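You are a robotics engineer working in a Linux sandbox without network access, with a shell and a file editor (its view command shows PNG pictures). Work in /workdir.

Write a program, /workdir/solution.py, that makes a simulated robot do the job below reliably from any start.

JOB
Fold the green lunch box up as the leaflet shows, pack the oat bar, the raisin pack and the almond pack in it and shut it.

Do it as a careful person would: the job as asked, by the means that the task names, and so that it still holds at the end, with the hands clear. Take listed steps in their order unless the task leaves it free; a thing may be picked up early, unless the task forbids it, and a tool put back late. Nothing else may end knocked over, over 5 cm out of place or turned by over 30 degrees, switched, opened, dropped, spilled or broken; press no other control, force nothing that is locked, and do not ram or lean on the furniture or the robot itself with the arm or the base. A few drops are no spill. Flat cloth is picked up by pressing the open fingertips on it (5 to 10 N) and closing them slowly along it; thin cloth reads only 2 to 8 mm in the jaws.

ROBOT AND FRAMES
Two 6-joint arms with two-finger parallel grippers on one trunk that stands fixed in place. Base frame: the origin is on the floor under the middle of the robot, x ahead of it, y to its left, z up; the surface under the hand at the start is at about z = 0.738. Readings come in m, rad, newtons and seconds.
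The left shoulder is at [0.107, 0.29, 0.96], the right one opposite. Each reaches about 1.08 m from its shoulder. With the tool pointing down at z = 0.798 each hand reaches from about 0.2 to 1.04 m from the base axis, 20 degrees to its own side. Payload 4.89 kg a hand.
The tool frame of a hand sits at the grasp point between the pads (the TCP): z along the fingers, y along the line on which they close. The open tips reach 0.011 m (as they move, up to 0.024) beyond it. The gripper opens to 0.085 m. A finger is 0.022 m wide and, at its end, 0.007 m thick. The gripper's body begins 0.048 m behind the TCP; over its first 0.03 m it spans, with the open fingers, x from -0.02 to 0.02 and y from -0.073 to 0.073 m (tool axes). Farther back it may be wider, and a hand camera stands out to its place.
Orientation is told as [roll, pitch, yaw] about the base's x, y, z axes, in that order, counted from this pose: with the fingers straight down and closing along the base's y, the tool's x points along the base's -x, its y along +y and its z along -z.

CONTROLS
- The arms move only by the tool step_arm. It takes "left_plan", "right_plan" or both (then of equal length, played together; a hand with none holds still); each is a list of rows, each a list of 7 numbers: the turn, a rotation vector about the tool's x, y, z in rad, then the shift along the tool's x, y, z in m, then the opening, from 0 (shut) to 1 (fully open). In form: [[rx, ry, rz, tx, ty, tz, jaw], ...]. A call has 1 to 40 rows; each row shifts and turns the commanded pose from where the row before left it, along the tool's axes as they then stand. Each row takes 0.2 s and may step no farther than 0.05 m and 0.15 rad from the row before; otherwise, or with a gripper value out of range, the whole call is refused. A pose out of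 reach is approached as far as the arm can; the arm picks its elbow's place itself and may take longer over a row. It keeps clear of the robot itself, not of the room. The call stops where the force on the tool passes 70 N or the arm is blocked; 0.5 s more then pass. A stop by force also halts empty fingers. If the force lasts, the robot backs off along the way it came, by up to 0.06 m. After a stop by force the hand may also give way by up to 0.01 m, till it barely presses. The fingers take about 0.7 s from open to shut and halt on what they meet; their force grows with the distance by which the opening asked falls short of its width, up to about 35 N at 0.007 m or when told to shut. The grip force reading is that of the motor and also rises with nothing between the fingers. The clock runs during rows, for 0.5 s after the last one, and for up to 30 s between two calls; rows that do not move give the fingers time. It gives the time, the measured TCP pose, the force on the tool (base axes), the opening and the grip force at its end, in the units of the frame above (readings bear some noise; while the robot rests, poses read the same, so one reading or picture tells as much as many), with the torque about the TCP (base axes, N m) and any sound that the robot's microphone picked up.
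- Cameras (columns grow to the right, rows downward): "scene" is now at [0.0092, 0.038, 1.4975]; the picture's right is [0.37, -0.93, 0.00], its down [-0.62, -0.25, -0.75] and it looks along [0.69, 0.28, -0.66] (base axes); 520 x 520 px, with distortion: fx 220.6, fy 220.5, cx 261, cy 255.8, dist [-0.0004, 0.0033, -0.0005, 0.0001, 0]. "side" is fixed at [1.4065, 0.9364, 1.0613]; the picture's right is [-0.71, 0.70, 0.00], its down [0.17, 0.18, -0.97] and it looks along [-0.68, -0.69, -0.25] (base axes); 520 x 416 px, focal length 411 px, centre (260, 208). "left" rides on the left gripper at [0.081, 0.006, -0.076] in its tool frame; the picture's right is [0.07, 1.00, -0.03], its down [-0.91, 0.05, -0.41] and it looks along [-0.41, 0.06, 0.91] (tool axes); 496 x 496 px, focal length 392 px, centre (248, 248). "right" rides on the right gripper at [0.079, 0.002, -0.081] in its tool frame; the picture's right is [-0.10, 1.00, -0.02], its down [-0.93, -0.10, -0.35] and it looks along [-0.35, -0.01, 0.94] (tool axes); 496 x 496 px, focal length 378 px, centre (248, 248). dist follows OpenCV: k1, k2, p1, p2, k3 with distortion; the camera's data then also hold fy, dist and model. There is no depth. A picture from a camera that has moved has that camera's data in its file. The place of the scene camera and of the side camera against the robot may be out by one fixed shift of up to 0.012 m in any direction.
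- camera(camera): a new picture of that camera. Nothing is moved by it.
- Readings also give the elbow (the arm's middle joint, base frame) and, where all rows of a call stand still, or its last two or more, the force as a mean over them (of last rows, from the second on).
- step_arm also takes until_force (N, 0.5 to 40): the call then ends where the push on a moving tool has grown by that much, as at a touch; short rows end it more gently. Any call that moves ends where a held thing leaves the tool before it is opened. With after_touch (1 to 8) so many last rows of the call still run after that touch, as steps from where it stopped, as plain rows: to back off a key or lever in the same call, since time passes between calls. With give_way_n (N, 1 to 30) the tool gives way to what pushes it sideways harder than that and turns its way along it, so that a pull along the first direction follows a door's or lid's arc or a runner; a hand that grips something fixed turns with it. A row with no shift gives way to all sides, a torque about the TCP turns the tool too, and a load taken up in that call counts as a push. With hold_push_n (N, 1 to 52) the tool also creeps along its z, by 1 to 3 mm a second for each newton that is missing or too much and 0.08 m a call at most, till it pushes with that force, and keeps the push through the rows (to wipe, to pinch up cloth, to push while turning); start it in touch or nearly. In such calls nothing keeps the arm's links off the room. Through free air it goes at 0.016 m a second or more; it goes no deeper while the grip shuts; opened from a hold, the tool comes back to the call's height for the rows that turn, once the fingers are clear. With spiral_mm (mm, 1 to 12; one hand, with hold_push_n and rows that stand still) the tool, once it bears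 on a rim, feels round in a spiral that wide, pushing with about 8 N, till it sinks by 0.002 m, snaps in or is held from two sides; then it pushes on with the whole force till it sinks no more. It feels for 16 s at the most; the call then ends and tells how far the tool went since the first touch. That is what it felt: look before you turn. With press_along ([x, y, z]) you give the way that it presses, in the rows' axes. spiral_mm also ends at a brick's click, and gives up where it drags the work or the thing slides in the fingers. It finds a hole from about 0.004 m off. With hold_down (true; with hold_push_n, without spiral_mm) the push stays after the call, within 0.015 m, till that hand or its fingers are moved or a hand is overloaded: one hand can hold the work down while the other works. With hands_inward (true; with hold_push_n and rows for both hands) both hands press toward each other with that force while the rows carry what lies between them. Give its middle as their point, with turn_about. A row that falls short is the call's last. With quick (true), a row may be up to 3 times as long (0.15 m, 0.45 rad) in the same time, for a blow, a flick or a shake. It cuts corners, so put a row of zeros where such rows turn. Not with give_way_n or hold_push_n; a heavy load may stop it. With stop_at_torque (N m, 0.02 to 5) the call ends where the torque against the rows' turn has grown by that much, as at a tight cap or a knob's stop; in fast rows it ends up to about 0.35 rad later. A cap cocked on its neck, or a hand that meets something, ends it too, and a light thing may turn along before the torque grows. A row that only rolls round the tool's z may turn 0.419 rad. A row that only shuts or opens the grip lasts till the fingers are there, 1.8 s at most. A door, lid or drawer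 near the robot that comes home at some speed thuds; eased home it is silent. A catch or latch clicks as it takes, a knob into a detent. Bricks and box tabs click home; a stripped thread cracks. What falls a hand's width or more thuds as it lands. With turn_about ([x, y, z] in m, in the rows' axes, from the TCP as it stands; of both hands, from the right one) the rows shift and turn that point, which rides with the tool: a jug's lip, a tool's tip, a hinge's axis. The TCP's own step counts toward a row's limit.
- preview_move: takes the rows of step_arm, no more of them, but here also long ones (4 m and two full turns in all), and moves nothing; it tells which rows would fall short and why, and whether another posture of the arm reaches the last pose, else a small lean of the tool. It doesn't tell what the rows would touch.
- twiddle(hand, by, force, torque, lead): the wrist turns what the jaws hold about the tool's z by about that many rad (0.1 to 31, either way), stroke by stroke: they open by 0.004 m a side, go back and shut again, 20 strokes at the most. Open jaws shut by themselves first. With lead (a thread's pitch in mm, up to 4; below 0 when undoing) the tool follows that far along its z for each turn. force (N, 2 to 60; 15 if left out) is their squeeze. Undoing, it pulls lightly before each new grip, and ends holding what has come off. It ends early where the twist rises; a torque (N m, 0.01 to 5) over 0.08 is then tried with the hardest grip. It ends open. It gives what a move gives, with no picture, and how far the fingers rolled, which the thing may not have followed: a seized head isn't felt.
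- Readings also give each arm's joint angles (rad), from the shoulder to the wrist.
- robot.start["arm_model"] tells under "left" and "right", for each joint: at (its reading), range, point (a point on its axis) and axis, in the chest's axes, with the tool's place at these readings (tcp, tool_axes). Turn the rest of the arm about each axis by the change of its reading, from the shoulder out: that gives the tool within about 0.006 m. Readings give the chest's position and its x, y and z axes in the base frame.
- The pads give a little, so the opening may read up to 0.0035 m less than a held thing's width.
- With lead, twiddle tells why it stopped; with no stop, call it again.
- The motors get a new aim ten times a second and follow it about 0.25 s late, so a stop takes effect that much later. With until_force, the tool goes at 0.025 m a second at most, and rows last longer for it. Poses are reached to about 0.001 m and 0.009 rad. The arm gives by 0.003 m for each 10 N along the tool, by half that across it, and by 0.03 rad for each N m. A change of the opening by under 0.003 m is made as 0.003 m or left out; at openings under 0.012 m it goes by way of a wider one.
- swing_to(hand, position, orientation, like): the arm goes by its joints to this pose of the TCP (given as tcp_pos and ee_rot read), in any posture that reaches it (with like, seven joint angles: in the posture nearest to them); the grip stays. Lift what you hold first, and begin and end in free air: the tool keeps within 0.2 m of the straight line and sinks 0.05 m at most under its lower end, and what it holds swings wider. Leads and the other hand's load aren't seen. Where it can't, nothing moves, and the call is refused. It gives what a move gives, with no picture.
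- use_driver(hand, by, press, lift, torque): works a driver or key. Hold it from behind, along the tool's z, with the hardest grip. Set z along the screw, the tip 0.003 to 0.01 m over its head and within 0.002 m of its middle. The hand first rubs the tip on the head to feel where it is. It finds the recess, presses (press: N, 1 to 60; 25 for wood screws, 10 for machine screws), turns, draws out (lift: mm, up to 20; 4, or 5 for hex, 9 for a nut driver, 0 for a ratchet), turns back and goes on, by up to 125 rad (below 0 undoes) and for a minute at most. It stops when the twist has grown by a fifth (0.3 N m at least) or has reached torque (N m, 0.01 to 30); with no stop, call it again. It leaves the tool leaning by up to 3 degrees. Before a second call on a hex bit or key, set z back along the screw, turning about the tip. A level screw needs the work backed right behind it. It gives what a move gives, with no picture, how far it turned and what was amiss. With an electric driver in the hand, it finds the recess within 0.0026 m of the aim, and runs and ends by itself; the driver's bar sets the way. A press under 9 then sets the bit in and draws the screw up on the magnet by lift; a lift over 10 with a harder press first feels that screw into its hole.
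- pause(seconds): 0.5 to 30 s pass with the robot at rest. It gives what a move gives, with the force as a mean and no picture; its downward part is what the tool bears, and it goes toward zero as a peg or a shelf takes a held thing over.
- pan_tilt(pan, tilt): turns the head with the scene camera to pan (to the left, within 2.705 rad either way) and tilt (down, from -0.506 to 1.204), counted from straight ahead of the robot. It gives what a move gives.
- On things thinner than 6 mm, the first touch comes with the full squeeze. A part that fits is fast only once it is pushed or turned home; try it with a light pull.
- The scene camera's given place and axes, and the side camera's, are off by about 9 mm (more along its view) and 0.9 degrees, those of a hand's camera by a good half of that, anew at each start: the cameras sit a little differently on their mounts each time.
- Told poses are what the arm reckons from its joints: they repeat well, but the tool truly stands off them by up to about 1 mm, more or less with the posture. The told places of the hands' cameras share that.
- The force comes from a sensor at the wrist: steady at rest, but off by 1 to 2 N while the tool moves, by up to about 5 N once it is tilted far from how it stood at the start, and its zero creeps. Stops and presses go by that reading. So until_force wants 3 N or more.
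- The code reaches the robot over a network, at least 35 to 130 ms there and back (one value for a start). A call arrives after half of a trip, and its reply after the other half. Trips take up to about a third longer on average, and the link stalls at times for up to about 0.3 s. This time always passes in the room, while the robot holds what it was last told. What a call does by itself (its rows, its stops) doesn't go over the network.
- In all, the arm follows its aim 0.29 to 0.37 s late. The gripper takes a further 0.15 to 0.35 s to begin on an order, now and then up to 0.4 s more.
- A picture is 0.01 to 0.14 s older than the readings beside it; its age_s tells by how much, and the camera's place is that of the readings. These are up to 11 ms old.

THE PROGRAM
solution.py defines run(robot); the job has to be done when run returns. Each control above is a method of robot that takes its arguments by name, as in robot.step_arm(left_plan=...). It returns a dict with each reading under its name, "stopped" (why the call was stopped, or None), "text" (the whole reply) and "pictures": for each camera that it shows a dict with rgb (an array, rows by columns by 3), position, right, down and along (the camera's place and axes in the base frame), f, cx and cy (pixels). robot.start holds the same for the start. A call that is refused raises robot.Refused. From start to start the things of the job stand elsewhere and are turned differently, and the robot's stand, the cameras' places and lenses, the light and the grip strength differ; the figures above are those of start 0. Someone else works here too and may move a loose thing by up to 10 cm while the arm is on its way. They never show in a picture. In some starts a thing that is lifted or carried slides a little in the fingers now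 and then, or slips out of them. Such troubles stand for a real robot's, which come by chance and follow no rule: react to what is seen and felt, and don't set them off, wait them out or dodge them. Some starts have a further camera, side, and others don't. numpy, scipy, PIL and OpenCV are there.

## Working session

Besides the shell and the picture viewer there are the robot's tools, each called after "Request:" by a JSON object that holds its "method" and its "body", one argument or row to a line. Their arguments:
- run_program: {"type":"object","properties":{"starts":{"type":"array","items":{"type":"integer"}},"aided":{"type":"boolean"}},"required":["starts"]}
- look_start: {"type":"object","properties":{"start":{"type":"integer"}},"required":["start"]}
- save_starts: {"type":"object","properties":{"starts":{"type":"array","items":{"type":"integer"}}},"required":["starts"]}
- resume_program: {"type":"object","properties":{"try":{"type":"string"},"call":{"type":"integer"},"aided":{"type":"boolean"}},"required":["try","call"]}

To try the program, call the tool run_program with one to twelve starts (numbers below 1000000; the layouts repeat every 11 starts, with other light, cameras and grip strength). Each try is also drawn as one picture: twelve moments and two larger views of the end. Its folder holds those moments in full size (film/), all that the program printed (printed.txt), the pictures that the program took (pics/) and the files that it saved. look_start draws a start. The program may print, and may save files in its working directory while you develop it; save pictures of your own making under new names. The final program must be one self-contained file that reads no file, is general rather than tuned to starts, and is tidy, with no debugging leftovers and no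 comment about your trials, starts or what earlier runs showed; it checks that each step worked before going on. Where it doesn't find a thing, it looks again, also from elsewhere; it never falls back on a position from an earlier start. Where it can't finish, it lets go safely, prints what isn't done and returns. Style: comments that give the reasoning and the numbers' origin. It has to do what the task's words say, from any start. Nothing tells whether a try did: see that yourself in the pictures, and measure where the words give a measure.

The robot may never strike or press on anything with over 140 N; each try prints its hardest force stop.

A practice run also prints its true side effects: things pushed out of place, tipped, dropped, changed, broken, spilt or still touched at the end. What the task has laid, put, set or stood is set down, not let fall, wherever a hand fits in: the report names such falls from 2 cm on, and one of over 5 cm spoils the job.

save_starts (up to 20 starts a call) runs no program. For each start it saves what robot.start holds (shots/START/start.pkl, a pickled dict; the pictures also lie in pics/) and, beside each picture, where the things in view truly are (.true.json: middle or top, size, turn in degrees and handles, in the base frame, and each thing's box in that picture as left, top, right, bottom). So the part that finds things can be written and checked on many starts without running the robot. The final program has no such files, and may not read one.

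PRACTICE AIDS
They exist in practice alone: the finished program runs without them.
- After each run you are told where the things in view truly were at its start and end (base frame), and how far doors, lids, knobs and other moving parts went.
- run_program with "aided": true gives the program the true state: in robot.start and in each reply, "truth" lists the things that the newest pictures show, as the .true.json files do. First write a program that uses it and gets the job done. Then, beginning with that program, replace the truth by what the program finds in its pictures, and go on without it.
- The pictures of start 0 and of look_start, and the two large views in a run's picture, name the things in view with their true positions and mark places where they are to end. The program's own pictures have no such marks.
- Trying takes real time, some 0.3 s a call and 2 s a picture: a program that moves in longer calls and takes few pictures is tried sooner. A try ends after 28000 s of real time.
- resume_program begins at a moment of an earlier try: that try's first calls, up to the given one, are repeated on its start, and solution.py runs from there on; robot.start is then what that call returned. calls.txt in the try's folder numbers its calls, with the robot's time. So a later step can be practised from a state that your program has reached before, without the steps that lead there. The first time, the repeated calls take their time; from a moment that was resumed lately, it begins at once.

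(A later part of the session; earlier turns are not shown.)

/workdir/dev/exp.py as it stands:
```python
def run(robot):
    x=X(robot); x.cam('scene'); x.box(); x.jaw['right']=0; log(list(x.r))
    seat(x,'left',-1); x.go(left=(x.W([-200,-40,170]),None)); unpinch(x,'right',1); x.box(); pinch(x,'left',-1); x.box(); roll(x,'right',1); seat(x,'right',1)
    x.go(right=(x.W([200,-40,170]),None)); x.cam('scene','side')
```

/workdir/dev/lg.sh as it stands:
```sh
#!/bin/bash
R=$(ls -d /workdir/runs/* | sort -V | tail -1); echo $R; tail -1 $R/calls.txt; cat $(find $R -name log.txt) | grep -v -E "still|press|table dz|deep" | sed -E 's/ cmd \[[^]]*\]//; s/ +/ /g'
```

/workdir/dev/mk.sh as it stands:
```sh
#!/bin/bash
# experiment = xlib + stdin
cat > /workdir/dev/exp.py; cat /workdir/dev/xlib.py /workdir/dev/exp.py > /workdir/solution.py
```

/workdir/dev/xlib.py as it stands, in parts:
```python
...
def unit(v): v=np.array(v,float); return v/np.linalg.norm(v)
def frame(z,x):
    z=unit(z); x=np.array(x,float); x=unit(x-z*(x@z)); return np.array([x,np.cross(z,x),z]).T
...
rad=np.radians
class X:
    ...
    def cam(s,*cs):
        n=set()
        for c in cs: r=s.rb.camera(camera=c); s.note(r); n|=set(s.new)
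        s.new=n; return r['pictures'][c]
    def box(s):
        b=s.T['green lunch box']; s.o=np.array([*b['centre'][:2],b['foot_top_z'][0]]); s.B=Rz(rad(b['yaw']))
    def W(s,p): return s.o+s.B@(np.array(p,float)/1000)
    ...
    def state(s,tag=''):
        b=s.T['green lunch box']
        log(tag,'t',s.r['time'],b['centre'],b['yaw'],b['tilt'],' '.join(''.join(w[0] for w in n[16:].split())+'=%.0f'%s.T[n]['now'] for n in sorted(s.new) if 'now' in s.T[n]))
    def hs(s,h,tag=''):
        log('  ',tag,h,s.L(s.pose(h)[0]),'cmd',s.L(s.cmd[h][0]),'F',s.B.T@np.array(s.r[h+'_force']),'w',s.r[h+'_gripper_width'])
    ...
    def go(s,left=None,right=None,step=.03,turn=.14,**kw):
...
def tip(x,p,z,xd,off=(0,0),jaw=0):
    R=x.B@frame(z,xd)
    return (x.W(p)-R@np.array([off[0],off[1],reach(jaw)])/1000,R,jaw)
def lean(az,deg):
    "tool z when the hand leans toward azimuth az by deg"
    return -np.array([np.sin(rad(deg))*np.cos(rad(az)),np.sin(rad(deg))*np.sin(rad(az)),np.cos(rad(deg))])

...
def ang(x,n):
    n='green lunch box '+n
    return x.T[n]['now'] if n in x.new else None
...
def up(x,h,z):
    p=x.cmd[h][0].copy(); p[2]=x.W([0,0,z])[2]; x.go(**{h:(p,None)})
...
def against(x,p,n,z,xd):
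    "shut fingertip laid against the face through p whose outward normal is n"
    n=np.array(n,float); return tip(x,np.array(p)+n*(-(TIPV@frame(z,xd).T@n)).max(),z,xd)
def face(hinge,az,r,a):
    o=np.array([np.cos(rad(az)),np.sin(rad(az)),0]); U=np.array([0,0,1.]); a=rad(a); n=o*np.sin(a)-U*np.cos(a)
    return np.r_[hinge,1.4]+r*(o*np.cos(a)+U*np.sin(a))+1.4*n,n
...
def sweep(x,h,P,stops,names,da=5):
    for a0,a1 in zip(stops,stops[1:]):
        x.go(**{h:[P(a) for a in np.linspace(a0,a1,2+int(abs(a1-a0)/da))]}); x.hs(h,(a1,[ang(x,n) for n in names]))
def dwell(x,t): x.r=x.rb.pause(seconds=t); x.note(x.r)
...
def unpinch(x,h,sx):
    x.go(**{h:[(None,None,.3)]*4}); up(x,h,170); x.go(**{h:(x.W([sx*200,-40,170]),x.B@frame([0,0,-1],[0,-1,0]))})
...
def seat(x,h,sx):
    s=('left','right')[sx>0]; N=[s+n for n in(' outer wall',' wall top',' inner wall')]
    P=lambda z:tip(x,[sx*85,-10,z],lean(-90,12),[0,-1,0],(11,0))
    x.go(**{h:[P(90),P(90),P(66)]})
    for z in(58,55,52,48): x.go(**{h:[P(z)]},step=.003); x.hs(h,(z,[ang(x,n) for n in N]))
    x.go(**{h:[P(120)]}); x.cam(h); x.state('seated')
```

Request:
{"method": "resume_program", "body": {
  "try": "028_start0",
  "call": 169,
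  "aided": true
}}

```text
start 0: the program ran to its end; ended at 514 s after 40 calls; force stops 0; side effects: lunch box front is still touched; picture: runs/029_start0/film.png
truly, at the start (base frame, m): green lunch box middle [0.788, 0.311, 0.739], turned -148.0 degrees; oat bar middle [1.1, 0.37, 0.746], turned -80.0 degrees; green lunch box inside top [0.79, 0.307, 0.741], turned -148.0 degrees; raisin pack middle [0.569, 0.049, 0.745], turned 63.0 degrees; almond pack middle [0.989, 0.563, 0.745], turned -96.0 degrees; green lunch box right front ear middle [0.652, 0.32, 0.739], turned to 0.0 degrees (shut 90.0, open 0.0); green lunch box right inner wall middle [0.636, 0.216, 0.739], turned to -0.0 degrees (shut 90.0, open 0.0); green lunch box right wall top middle [0.662, 0.232, 0.739], turned to -0.0 degrees (shut 90.0, open 0.0); green lunch box front wall middle [0.745, 0.38, 0.739], turned to -0.0 degrees (shut 90.0, open 0.0); green lunch box right outer wall middle [0.688, 0.248, 0.739], turned to 0.0 degrees (shut 90.0, open 0.0); green lunch box right back ear middle [0.737, 0.184, 0.739], turned to -0.0 degrees (shut 90.0, open 0.0); green lunch box right lid wing middle [0.79, 0.12, 0.739], turned to 0.0 degrees (shut 90.0, open 0.0); green lunch box left front ear middle [0.84, 0.438, 0.739], turned to 0.0 degrees (shut 90.0, open 0.0)
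truly, at the end (base frame, m): green lunch box middle [0.56, 0.003, 0.739], turned -93.0 degrees; oat bar middle [1.1, 0.37, 0.746], turned -80.0 degrees; green lunch box inside top [0.564, 0.003, 0.741], turned -93.0 degrees; raisin pack middle [0.501, -0.3, 0.745], turned 63.0 degrees; almond pack middle [0.989, 0.563, 0.745], turned -96.0 degrees; green lunch box left front ear middle [0.534, 0.092, 0.765], turned to 89.5 degrees (shut 90.0, open 0.0); green lunch box front wall middle [0.506, 0.006, 0.766], turned to 90.0 degrees (shut 90.0, open 0.0); green lunch box left wall top middle [0.564, 0.09, 0.794], turned to 91.4 degrees (shut 90.0, open 0.0); green lunch box left inner wall middle [0.564, 0.087, 0.767], turned to 87.9 degrees (shut 90.0, open 0.0); green lunch box left outer wall middle [0.564, 0.094, 0.767], turned to 89.5 degrees (shut 90.0, open 0.0); green lunch box back wall middle [0.614, 0.0, 0.767], turned to 89.2 degrees (shut 90.0, open 0.0); green lunch box left lid wing middle [0.613, 0.1, 0.847], turned to 0.1 degrees (shut 90.0, open 0.0); green lunch box lid middle [0.608, 0.0, 0.846], turned to 8.0 degrees (shut 90.0, open 0.0); green lunch box right front ear middle [0.525, -0.083, 0.765], turned to 89.5 degrees (shut 90.0, open 0.0); green lunch box right lid wing middle [0.603, -0.099, 0.847], turned to 0.2 degrees (shut 90.0, open 0.0); green lunch box right inner wall middle [0.555, -0.081, 0.767], turned to 88.4 degrees (shut 90.0, open 0.0)
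truly, parts that move: green lunch box right front ear turns from 90 (shut) to 0 (open) degrees: 0 at the start, -13.9 to 172 on the way, 89.5 at the end; green lunch box right inner wall turns from 90 (shut) to 0 (open) degrees: -0 at the start, -0 to 107.7 on the way, 88.4 at the end; green lunch box right wall top turns from 90 (shut) to 0 (open) degrees: -0 at the start, -0 to 99.1 on the way, 90.9 at the end; green lunch box front wall turns from 90 (shut) to 0 (open) degrees: -0 at the start, -0 to 141.4 on the way, 90 at the end; green lunch box right outer wall turns from 90 (shut) to 0 (open) degrees: 0 at the start, 0 to 90.5 on the way, 90.1 at the end; green lunch box right back ear turns from 90 (shut) to 0 (open) degrees: -0 at the start, -23.3 to 172 on the way, 89.6 at the end; green lunch box right lid wing turns from 90 (shut) to 0 (open) degrees: 0 at the start, 0 to 0.3 on the way, 0.2 at the end; green lunch box left front ear turns from 90 (shut) to 0 (open) degrees: 0 at the start, -13.9 to 172 on the way, 89.5 at the end
```

```bash
cd /workdir && dev/lg.sh
```

```text
/workdir/runs/029_start0
209 514.1 s camera
['stopped', 'text', 'time', 'left_tcp_pos', 'left_ee_rot', 'left_force', 'left_moment', 'left_gripper_width', 'left_grasp_force', 'left_joint angles', 'left_elbow', 'right_tcp_pos', 'right_ee_rot', 'right_force', 'right_moment', 'right_gripper_width', 'right_grasp_force', 'right_joint angles', 'right_elbow', "left joints allow a turn about the tool's z of", 'chest position', 'chest axes', 'head pan, tilt', 'truth', 'pictures', 'arm_model']
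 (58, [89.7, 74.2, 104.8]) left [-84.9 -4.2 84.3] F [-0.9 0.6 2.9] w 0.0
 (55, [89.6, 79.1, 100.0]) left [-84.6 -4.5 83.6] F [-1.3 -0.8 9.5] w 0.0
 >> 457.3 ['heard: click, click']
 (52, [90.1, 80.4, 98.8]) left [-84.1 -4.5 83.4] F [-0.7 -2.4 14.9] w 0.0
 (48, [90.2, 92.4, 88.1]) left [-83.9 -4.7 82.2] F [ 0.1 -2.5 20.8] w 0.0
seated t 459.6 [0.56, 0.003, 0.739] -93.0 0 fw=90 liw=88 llw=0 lwt=91 l=8 rbe=91 rfe=93 riw=14 row=37 rwt=11 tf=24
 pinch left [-55.2 -54.3 51.6] F [ 0.1 -0.1 0.4] w 0.0028
 >> 491.5 ['stopped in row 5 (right hand): the held thing left the tool; the commanded pose is now the measured one']
 >> 494.0 ['stopped in row 4 (right hand): the held thing left the tool; the commanded pose is now the measured one']
 ((74, 92.2, 18), [88.9, 92.1, 70.2, 89.4, 89.6, 90.1, None]) right [82.5 -5.9 45.4] F [-2. -0.7 9.4] w 0.0208
 ((80, 92.2, 18), [88.8, 84.1, 82.1, 89.4, 89.5, 90.1, None]) right [84.4 -6.1 45.3] F [-5.3 -1.5 10. ] w 0.0184
 ((85, 90, 18), [89.9, 72.5, 107.7, 89.5, 89.5, 90.1, None]) right [87.7 -6.2 45.4] F [ 1.4 -1.9 11.4] w 0.0096
rolled t 505.2 [0.56, 0.003, 0.739] -93.0 0 fw=90 lbe=89 lfe=90 liw=88 low=90 lwt=91 l=8 riw=100 rlw=0 row=90 rwt=80
 (58, [89.5, 80.2, 98.9]) right [84.9 -4.2 87.2] F [ 4.1 -3.4 8.7] w 0.0
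 >> 508.9 ['heard: click, click']
 (55, [89.5, 80.9, 98.3]) right [86.1 -4.3 83.8] F [ 5.1 -2.3 8.8] w 0.0
 (52, [89.6, 80.9, 98.3]) right [85.6 -4.1 83.4] F [ 6.1 -2.7 14. ] w 0.0
 (48, [90.1, 91.5, 89.0]) right [84.6 -4.3 82.6] F [ 4. -5.2 23. ] w 0.0
seated t 512.3 [0.56, 0.003, 0.739] -93.0 0 fw=90 lbe=90 lfe=90 liw=88 low=90 lwt=91 l=8 riw=88 rlw=0 rwt=91 tf=24
```

```bash
cd /workdir
cat >> dev/xlib.py <<'EOF'
def sidepinch(x,h,sx):
    P=lambda d,j:tip(x,np.array([sx*87.5,-26,40])-d*lean(-90,30),lean(-90,30),[0,-1,0],jaw=j)
    x.go(**{h:[P(120,.35),P(40,.35),P(0,.35),P(0,.05),P(0,.05),P(0,.05),P(0,.05)]}); x.hs(h,'pinch')
def unside(x,h,sx):
    p,R=x.cmd[h]; x.go(**{h:[(None,None,.35)]*4+[(p-R[:,2]*.08,R),(x.W([sx*220,-60,170]),x.B@frame([0,0,-1],[0,-1,0]))]})
def fold_wing(x,h,sx,A=152):
    N=[('left','right')[sx>0]+' lid wing','lid','tuck flap']
    def P(e):
        w=rad(np.interp(e,[0,60,150],[97,102,88])); e_=rad(e); u=np.array([0,np.cos(w),np.sin(w)]); m=np.array([0,-np.sin(w),np.cos(w)]); q=np.array([sx,0,0.])
        n=q*np.sin(e_)-m*np.cos(e_); p=np.array([sx*79.8,54,56.4])+55*u+36*(q*np.cos(e_)+m*np.sin(e_))+1.4*n
        return against(x,p,n,-unit([sx*np.interp(e,[45,150],[1,.55]),np.interp(e,[0,60,150],[.5,-.2,-.6]),1]),[0,-1,0])
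    p,R,j=P(-30); x.go(**{h:[(p-R[:,2]*.09,R,0),P(-30)]}); sweep(x,h,P,[-30,30,90,A,55],N,da=7); p,R,j=P(55); x.go(**{h:[(p-R[:,2]*.09,R,0)]})
def lidpt(l,s=104.6,f=0,t=0,off=0):
    d=lambda a:np.array([0,-np.sin(rad(a)),np.cos(rad(a))])
    return np.array([0,54,56.4])+s*d(l)+t*d(l+f)+off*d(l+f-90)
def fold_flap(x,h,sx):
    N=['lid','tuck flap']; o=np.array([sx*25,0,0]); T=lambda p,ln,off=0:tip(x,o+p,lean(-90,ln),[0,-1,0],(off,0))
    x.go(**{h:[T([sx*130,20,230],0),T([0,75,240],0),T([0,75,185],0),T([0,-25,185],0)]},step=.015); x.hs(h,('under',[ang(x,n) for n in N]))
    K=[(24,24,0),(19,36,12),(12,52,18),(4,75,18),(0,100,18)]
    for a,b in zip(K,K[1:]): x.go(**{h:[T(lidpt(l,104.6,f,49.4),ln) for l,f,ln in np.linspace(a,b,5)]}); x.hs(h,(b,[ang(x,n) for n in N]))
    K=[(0,108,18),(-8,135,18),(-18,145,10),(-5,120,10),(0,55,0)]
    for a,b in zip(K,K[1:]): x.go(**{h:[T(lidpt(l,104.6,f,38,1.4),ln,-11) for l,f,ln in np.linspace(a,b,7)]}); x.hs(h,(b,[ang(x,n) for n in N]))
    up(x,h,260); x.cam('scene','side'); x.state('flap')
def cage(x,l,f,x0,s1=36,s2=36,out=0):
    a,b=lidpt(l,104.6,f,s1,1.4),lidpt(l,104.6-s2,0,0,1.4); y=unit(b-a); z=np.array([0,y[2],-y[1]])
    return tip(x,(a+b)/2+[x0,0,0]-z*out,z,[np.sign(x0),0,0],jaw=np.linalg.norm(b-a)/85)
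EOF
dev/mk.sh <<'EOF'
def run(robot):
    x=X(robot); x.cam('scene'); x.box(); x.jaw['left']=0
    unpinch(x,'left',-1); sidepinch(x,'left',-1); fold_wing(x,'right',1); unside(x,'left',-1); x.box()
    x.go(right=(x.W([200,-80,170]),None)); sidepinch(x,'right',1); fold_wing(x,'left',-1); fold_flap(x,'left',-1); unside(x,'right',1); x.box(); x.cam('scene'); x.state()
EOF
```

```text
(no output)
```

Request:
{"method": "resume_program", "body": {
  "try": "029_start0",
  "call": 207,
  "aided": true
}}

```text
start 0: the program ran to its end; ended at 592 s after 34 calls; force stops 0; side effects: none; picture: runs/030_start0/film.png
truly, at the start (base frame, m): green lunch box middle [0.788, 0.311, 0.739], turned -148.0 degrees; oat bar middle [1.1, 0.37, 0.746], turned -80.0 degrees; green lunch box inside top [0.79, 0.307, 0.741], turned -148.0 degrees; raisin pack middle [0.569, 0.049, 0.745], turned 63.0 degrees; almond pack middle [0.989, 0.563, 0.745], turned -96.0 degrees; green lunch box right front ear middle [0.652, 0.32, 0.739], turned to 0.0 degrees (shut 90.0, open 0.0); green lunch box right inner wall middle [0.636, 0.216, 0.739], turned to -0.0 degrees (shut 90.0, open 0.0); green lunch box right wall top middle [0.662, 0.232, 0.739], turned to -0.0 degrees (shut 90.0, open 0.0); green lunch box front wall middle [0.745, 0.38, 0.739], turned to -0.0 degrees (shut 90.0, open 0.0); green lunch box right outer wall middle [0.688, 0.248, 0.739], turned to 0.0 degrees (shut 90.0, open 0.0); green lunch box right back ear middle [0.737, 0.184, 0.739], turned to -0.0 degrees (shut 90.0, open 0.0); green lunch box right lid wing middle [0.79, 0.12, 0.739], turned to 0.0 degrees (shut 90.0, open 0.0); green lunch box left front ear middle [0.84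, 0.438, 0.739], turned to 0.0 degrees (shut 90.0, open 0.0)
truly, at the end (base frame, m): green lunch box middle [0.559, 0.003, 0.739], turned -93.0 degrees; oat bar middle [1.1, 0.37, 0.746], turned -80.0 degrees; green lunch box inside top [0.563, 0.003, 0.741], turned -93.0 degrees; raisin pack middle [0.501, -0.3, 0.745], turned 63.0 degrees; almond pack middle [0.989, 0.563, 0.745], turned -96.0 degrees; green lunch box tuck flap middle [0.595, 0.001, 0.906], turned to 75.1 degrees (shut 90.0, open 0.0); green lunch box lid middle [0.616, 0.0, 0.847], turned to -1.2 degrees (shut 90.0, open 0.0); green lunch box left lid wing middle [0.601, 0.085, 0.848], turned to 77.8 degrees (shut 90.0, open 0.0); green lunch box right lid wing middle [0.592, -0.082, 0.848], turned to 77.4 degrees (shut 90.0, open 0.0); green lunch box right wall top middle [0.555, -0.084, 0.794], turned to 89.6 degrees (shut 90.0, open 0.0); green lunch box right front ear middle [0.524, -0.083, 0.765], turned to 89.5 degrees (shut 90.0, open 0.0); green lunch box right outer wall middle [0.554, -0.088, 0.767], turned to 89.5 degrees (shut 90.0, open 0.0); green lunch box right inner wall middle [0.555, -0.08, 0.767], turned to 89.6 degrees (shut 90.0, open 0.0); green lunch box left wall top middle [0.564, 0.091, 0.794], turned to 89.6 degrees (shut 90.0, open 0.0); green lunch box back wall middle [0.614, 0.0, 0.767], turned to 89.3 degrees (shut 90.0, open 0.0); green lunch box left inner wall middle [0.564, 0.087, 0.767], turned to 89.6 degrees (shut 90.0, open 0.0)
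truly, parts that move: green lunch box right front ear turns from 90 (shut) to 0 (open) degrees: 0 at the start, 0 to 93.1 on the way, 89.5 at the end; green lunch box right inner wall turns from 90 (shut) to 0 (open) degrees: -0 at the start, -0 to 107.7 on the way, 89.6 at the end; green lunch box right wall top turns from 90 (shut) to 0 (open) degrees: -0 at the start, -0 to 99.1 on the way, 89.6 at the end; green lunch box front wall turns from 90 (shut) to 0 (open) degrees: -0 at the start, -0 to 90.1 on the way, 90 at the end; green lunch box right outer wall turns from 90 (shut) to 0 (open) degrees: 0 at the start, 0 to 90.5 on the way, 89.5 at the end; green lunch box right back ear turns from 90 (shut) to 0 (open) degrees: -0 at the start, -0 to 91.2 on the way, 89.5 at the end; green lunch box right lid wing turns from 90 (shut) to 0 (open) degrees: 0 at the start, 0 to 150.2 on the way, 77.4 at the end; green lunch box left front ear turns from 90 (shut) to 0 (open) degrees: 0 at the start, 0 to 90 on the way, 89.5 at the end
```

```bash
cd /workdir && dev/lg.sh
```

```text
/workdir/runs/030_start0
241 592.4 s camera
 pinch left [-88.2 -37.9 60.9] F [-1.3 1.2 0.8] w 0.0096
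 (30, [11.1, None, None]) right [134.3 39.9 126.7] F [ 1.2 1.2 -0.4] w 0.0
 (90, [79.5, None, None]) right [104.9 5. 125.1] F [ 1.7 -0.2 -0.3] w 0.0
 (152, [150.2, 4.5, 23.7]) right [ 64.4 17.1 131.2] F [ 2. -2.9 0.4] w 0.0
 (55, [77.5, None, None]) right [126.9 18.7 123.4] F [-1.1 -0.7 -0.6] w 0.0
 pinch right [ 87.6 -37.6 60.8] F [-0.3 -2.2 1.3] w 0.0096
 (30, [10.5, None, None]) left [-134.7 40.2 126.3] F [0.1 1.1 2.4] w 0.0
 (90, [78.7, None, None]) left [-106.3 5. 124.7] F [-1.7 1.1 1.6] w 0.0
 (152, [151.5, 4.1, 23.7]) left [-64.6 17.7 131.3] F [-2.6 -0.2 1.5] w 0.0
 (55, [77.9, None, None]) left [-127.3 18.4 122.6] F [ 0.9 -0.6 1.6] w 0.0
 ('under', [19.2, 31.1]) left [-25.6 -24.4 209.5] F [-0.2 0.9 1.3] w 0.0
 ((19, 36, 12), [15.9, 37.5]) left [-25.5 -25.7 208. ] F [0.3 0.6 2.1] w 0.0
 ((12, 52, 18), [12.1, 48.5]) left [-25.5 -20. 205.3] F [ 0.3 -1.3 4.6] w 0.0
 ((4, 75, 18), [6.3, 70.5]) left [-25.3 -9.6 195.7] F [ 1.3 -1.8 5.1] w 0.0
 ((0, 100, 18), [2.4, 97.9]) left [-25.4 -2.8 176.9] F [ 0.1 -1.6 3.8] w 0.0
 ((-8, 135, 18), [-5.5, 129.0]) left [-25.4 18.8 158.9] F [ 0.6 -1.5 2.8] w 0.0
 ((-18, 145, 10), [-13.9, 139.9]) left [-25. 40. 156.4] F [ 0. -2.5 1.6] w 0.0
 ((-5, 120, 10), [-3.4, 116.5]) left [-25.3 12.9 168.3] F [-1. 0.1 1.6] w 0.0
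 ((0, 55, 0), [-1.3, 75.1]) left [-26. 12.4 208.2] F [-0.3 -0. -0.5] w 0.0
flap t 588.6 [0.559, 0.003, 0.74] -93.0 0 bw=89 fw=90 llw=78 l=-1 rbe=90 rfe=90 riw=90 rlw=77 row=90 rwt=91 tf=75
 t 592.4 [0.559, 0.003, 0.739] -93.0 0 bw=89 llw=78 lwt=90 l=-1 rbe=90 rfe=90 riw=90 rlw=77 row=90 rwt=90 tf=75
```

```bash
cd /workdir && cp dev/exp.py dev/exp_lid.py && python3 - <<'EOF'
s=open('/workdir/dev/xlib.py').read()
s=s.replace("s2=36,out=0):","s2=36,out=0,wide=0,dz=0):").replace("y=unit(b-a); z=np.array([0,y[2],-y[1]])","y=unit(b-a); z=np.array([0,y[2],-y[1]]); b=b+y*wide").replace("+[x0,0,0]-z*out","+[x0,0,dz]-z*out")
open('/workdir/dev/xlib.py','w').write(s)
EOF
dev/mk.sh <<'EOF'
def run(robot):
    x=X(robot); x.cam('scene'); x.box(); h='left'; N=['lid','tuck flap','left lid wing','right lid wing']
    p,R,j=against(x,*face((55,55),90,42,90),-unit([1,.6,1]),[1,.6,0])
    x.go(right=[(x.W([210,40,160]),x.B@frame([0,0,-1],[1,0,0]),0),(p+x.B@[.1,.02,.02],R,0),(p+x.B@[0,.02,0],R,0),(p,R,0)])
    x.go(left=[(x.W([-220,-60,260]),None),cage(x,0,108,-22,wide=22,dz=70),cage(x,0,108,-22,wide=22,dz=30)]); x.cam('scene')
    x.go(left=[cage(x,0,108,-22,wide=22)]+[cage(x,5,108,-22)]*3,step=.006); x.hs(h,[ang(x,n) for n in N]); x.state()
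    for a,b in((5,30),(30,50),(50,62),(62,70)):
        x.go(left=[cage(x,l,108,-22) for l in np.linspace(a,b,8)]); x.hs(h,(b,[ang(x,n) for n in N]))
    x.cam('scene'); x.state()
    p,R,j=cage(x,70,108,-22); x.go(left=[(p+x.B@[0,-.008,0],R,j+.2)]*3+[(p+x.B@[0,-.008,.05],R,j+.2)],step=.01); x.cam('scene'); x.state('released')
    P=lambda l:against(x,lidpt(l,85,0,0,1.4)+[-10,0,0],[0,np.cos(rad(l)),np.sin(rad(l))],[0,0,-1],[-1,0,0])
    x.go(left=[P(40)]*3); sweep(x,h,P,[40,80,86,90,93,96,70],N,da=3); up(x,h,160); x.cam('scene','left'); x.state('shut'); dwell(x,30); x.state()
EOF
```

```text
(no output)
```

Request:
{"method": "resume_program", "body": {
  "try": "030_start0",
  "call": 240,
  "aided": true
}}

```text
start 0: the program ran to its end; ended at 666 s after 24 calls; force stops 0; side effects: lunch box lid is still touched; lunch box flap is still touched; picture: runs/031_start0/film.png
truly, at the start (base frame, m): green lunch box middle [0.788, 0.311, 0.739], turned -148.0 degrees; oat bar middle [1.1, 0.37, 0.746], turned -80.0 degrees; green lunch box inside top [0.79, 0.307, 0.741], turned -148.0 degrees; raisin pack middle [0.569, 0.049, 0.745], turned 63.0 degrees; almond pack middle [0.989, 0.563, 0.745], turned -96.0 degrees; green lunch box right front ear middle [0.652, 0.32, 0.739], turned to 0.0 degrees (shut 90.0, open 0.0); green lunch box right inner wall middle [0.636, 0.216, 0.739], turned to -0.0 degrees (shut 90.0, open 0.0); green lunch box right wall top middle [0.662, 0.232, 0.739], turned to -0.0 degrees (shut 90.0, open 0.0); green lunch box front wall middle [0.745, 0.38, 0.739], turned to -0.0 degrees (shut 90.0, open 0.0); green lunch box right outer wall middle [0.688, 0.248, 0.739], turned to 0.0 degrees (shut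 90.0, open 0.0); green lunch box right back ear middle [0.737, 0.184, 0.739], turned to -0.0 degrees (shut 90.0, open 0.0); green lunch box right lid wing middle [0.79, 0.12, 0.739], turned to 0.0 degrees (shut 90.0, open 0.0); green lunch box left front ear middle [0.84, 0.438, 0.739], turned to 0.0 degrees (shut 90.0, open 0.0)
truly, at the end (base frame, m): green lunch box middle [0.463, -0.001, 0.811], turned -93.0 degrees; oat bar middle [1.1, 0.37, 0.746], turned -80.0 degrees; raisin pack middle [0.501, -0.3, 0.745], turned 63.0 degrees; almond pack middle [0.989, 0.563, 0.745], turned -96.0 degrees; green lunch box lid middle [0.541, -0.005, 0.895], turned to 11.4 degrees (shut 90.0, open 0.0); green lunch box tuck flap middle [0.529, -0.004, 0.934], turned to 129.4 degrees (shut 90.0, open 0.0); green lunch box left lid wing middle [0.527, 0.082, 0.899], turned to 70.9 degrees (shut 90.0, open 0.0); green lunch box back wall middle [0.524, -0.004, 0.818], turned to 90.1 degrees (shut 90.0, open 0.0); green lunch box left wall top middle [0.487, 0.086, 0.862], turned to 93.7 degrees (shut 90.0, open 0.0); green lunch box right lid wing middle [0.518, -0.09, 0.899], turned to 71.0 degrees (shut 90.0, open 0.0); green lunch box left back ear middle [0.506, 0.085, 0.824], turned to 89.5 degrees (shut 90.0, open 0.0); green lunch box left inner wall middle [0.477, 0.083, 0.837], turned to 85.5 degrees (shut 90.0, open 0.0); green lunch box left outer wall middle [0.478, 0.09, 0.837], turned to 89.5 degrees (shut 90.0, open 0.0); green lunch box front wall middle [0.422, 0.001, 0.855], turned to 90.0 degrees (shut 90.0, open 0.0); green lunch box right wall top middle [0.478, -0.089, 0.862], turned to 93.9 degrees (shut 90.0, open 0.0); green lunch box right inner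 wall middle [0.469, -0.085, 0.836], turned to 85.4 degrees (shut 90.0, open 0.0)
truly, parts that move: green lunch box right front ear turns from 90 (shut) to 0 (open) degrees: 0 at the start, 0 to 90 on the way, 89.5 at the end; green lunch box right inner wall turns from 90 (shut) to 0 (open) degrees: -0 at the start, -0 to 89.6 on the way, 85.4 at the end; green lunch box right wall top turns from 90 (shut) to 0 (open) degrees: -0 at the start, -0 to 96 on the way, 93.9 at the end; green lunch box front wall turns from 90 (shut) to 0 (open) degrees: -0 at the start, -0 to 90 on the way, 90 at the end; green lunch box right outer wall turns from 90 (shut) to 0 (open) degrees: 0 at the start, 0 to 90.4 on the way, 89.5 at the end; green lunch box right back ear turns from 90 (shut) to 0 (open) degrees: -0 at the start, -0 to -0 on the way, -0 at the end; green lunch box right lid wing turns from 90 (shut) to 0 (open) degrees: 0 at the start, 0 to 150.2 on the way, 71 at the end; green lunch box left front ear turns from 90 (shut) to 0 (open) degrees: 0 at the start, 0 to 90 on the way, 89.5 at the end
```

```bash
cd /workdir && dev/lg.sh
```

```text
/workdir/runs/031_start0
264 665.9 s pause
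 [1.3, 107.5, 77.8, 77.4] left [-22.4 40.6 155.4] F [ 0.9 -0.6 0.7] w 0.0452
 t 605.7 [0.554, 0.004, 0.739] -93.0 0 bw=90 liw=90 llw=78 lwt=90 l=1 rfe=90 riw=90 rlw=77 row=90 rwt=90 tf=108
 (30, [19.0, 115.5, 77.8, 77.4]) left [-22.2 0. 142. ] F [-0.1 1.5 3.2] w 0.0452
 (50, [26.4, 123.8, 76.6, 76.5]) left [-21.8 -24.7 121.6] F [-0.4 3.8 8.9] w 0.046
 (62, [27.7, 118.9, 74.3, 74.0]) left [-22.2 -36.2 105.8] F [ 0. 1.9 12.7] w 0.0464
 (70, [29.2, 122.2, 72.2, 71.9]) left [-22. -37.8 103.2] F [-0.4 13.8 34.6] w 0.0484
 t 614.8 [0.517, 0.005, 0.739] -93.0 0 bw=91 fw=90 lfe=90 liw=84 llw=72 low=89 lwt=96 l=29 rlw=72 rwt=96 tf=122
released t 617.3 [0.499, 0.007, 0.739] -91.0 0 bw=91 fw=90 lfe=90 liw=85 llw=72 low=90 lwt=95 l=14 rlw=71 rwt=95 tf=75
 >> 625.3 ['stopped in row 15 (left hand): the held thing left the tool; the commanded pose is now the measured one']
 (80, [9.8, 117.0, 71.7, 71.4]) left [ -9.8 -25.7 110.7] F [-3. 2. 27.5] w 0.0496
 (86, [20.5, 115.0, 71.7, 71.4]) left [ -9.6 -24.2 108.7] F [-7. 6.6 41.8] w 0.0492
 (90, [25.9, 115.1, 71.7, 71.4]) left [ -9.6 -21.9 107.4] F [-7.8 11.2 50.1] w 0.0492
 (93, [28.1, 115.2, 71.6, 71.4]) left [ -9.6 -20.9 106.2] F [-6.5 12.1 57.8] w 0.0492
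 (96, [28.9, 115.3, 71.2, 71.2]) left [ -9.4 -20.4 105.9] F [-8.3 11.4 63.5] w 0.0492
 (70, [11.5, 116.2, 70.9, 71.0]) left [-10.1 -24.4 112.2] F [-0.4 0.4 -0.4] w 0.0496
shut t 635.2 [0.49, -0.002, 0.797] -93.0 9 bw=90 fw=90 lbe=90 lfe=90 liw=86 llw=71 low=90 lwt=94 l=12 rlw=71 rwt=94 tf=118
 t 665.9 [0.463, -0.001, 0.811] -93.0 21 bw=90 fw=90 lbe=90 liw=86 llw=71 low=90 lwt=94 l=11 rlw=71 rwt=94 tf=129
```

```bash
cd /workdir && ls -la . dev && ls tries 2>/dev/null | tail -5
```

```text
.:
total 56
drwxr-xr-x  7 agent agent  4096 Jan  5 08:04 .
drwxr-xr-x 22 root  root   4096 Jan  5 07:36 ..
drwxr-xr-x  2 agent agent  4096 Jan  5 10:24 dev
drwxr-xr-x  2 agent agent  4096 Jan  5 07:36 pics
drwxr-xr-x 31 agent agent  4096 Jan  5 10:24 runs
drwxr-xr-x 33 agent agent  4096 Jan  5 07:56 shots
-rw-r--r--  1 agent agent 16587 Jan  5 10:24 solution.py
drwxr-xr-x  3 agent agent  4096 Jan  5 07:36 start0

dev:
total 68
drwxr-xr-x 2 agent agent  4096 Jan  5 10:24 .
drwxr-xr-x 7 agent agent  4096 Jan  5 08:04 ..
-rw-r--r-- 1 agent agent  1139 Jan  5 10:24 exp.py
-rw-r--r-- 1 agent agent   483 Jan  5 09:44 exp_ears.py
-rw-r--r-- 1 agent agent   347 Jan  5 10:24 exp_lid.py
-rw-r--r-- 1 agent agent  1851 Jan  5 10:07 exp_tray.py
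-rw-r--r-- 1 agent agent  1095 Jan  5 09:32 exp_walls.py
-rw-r--r-- 1 agent agent  3377 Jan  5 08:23 geo.py
-rw-r--r-- 1 agent agent  1699 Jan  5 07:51 kin.py
-rw-r--r-- 1 agent agent   827 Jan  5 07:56 lay.py
-rwxr-xr-x 1 agent agent   201 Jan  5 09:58 lg.sh
-rwxr-xr-x 1 agent agent   135 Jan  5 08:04 mk.sh
-rw-r--r-- 1 agent agent   613 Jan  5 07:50 mont.py
-rw-r--r-- 1 agent agent 15448 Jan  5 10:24 xlib.py
```

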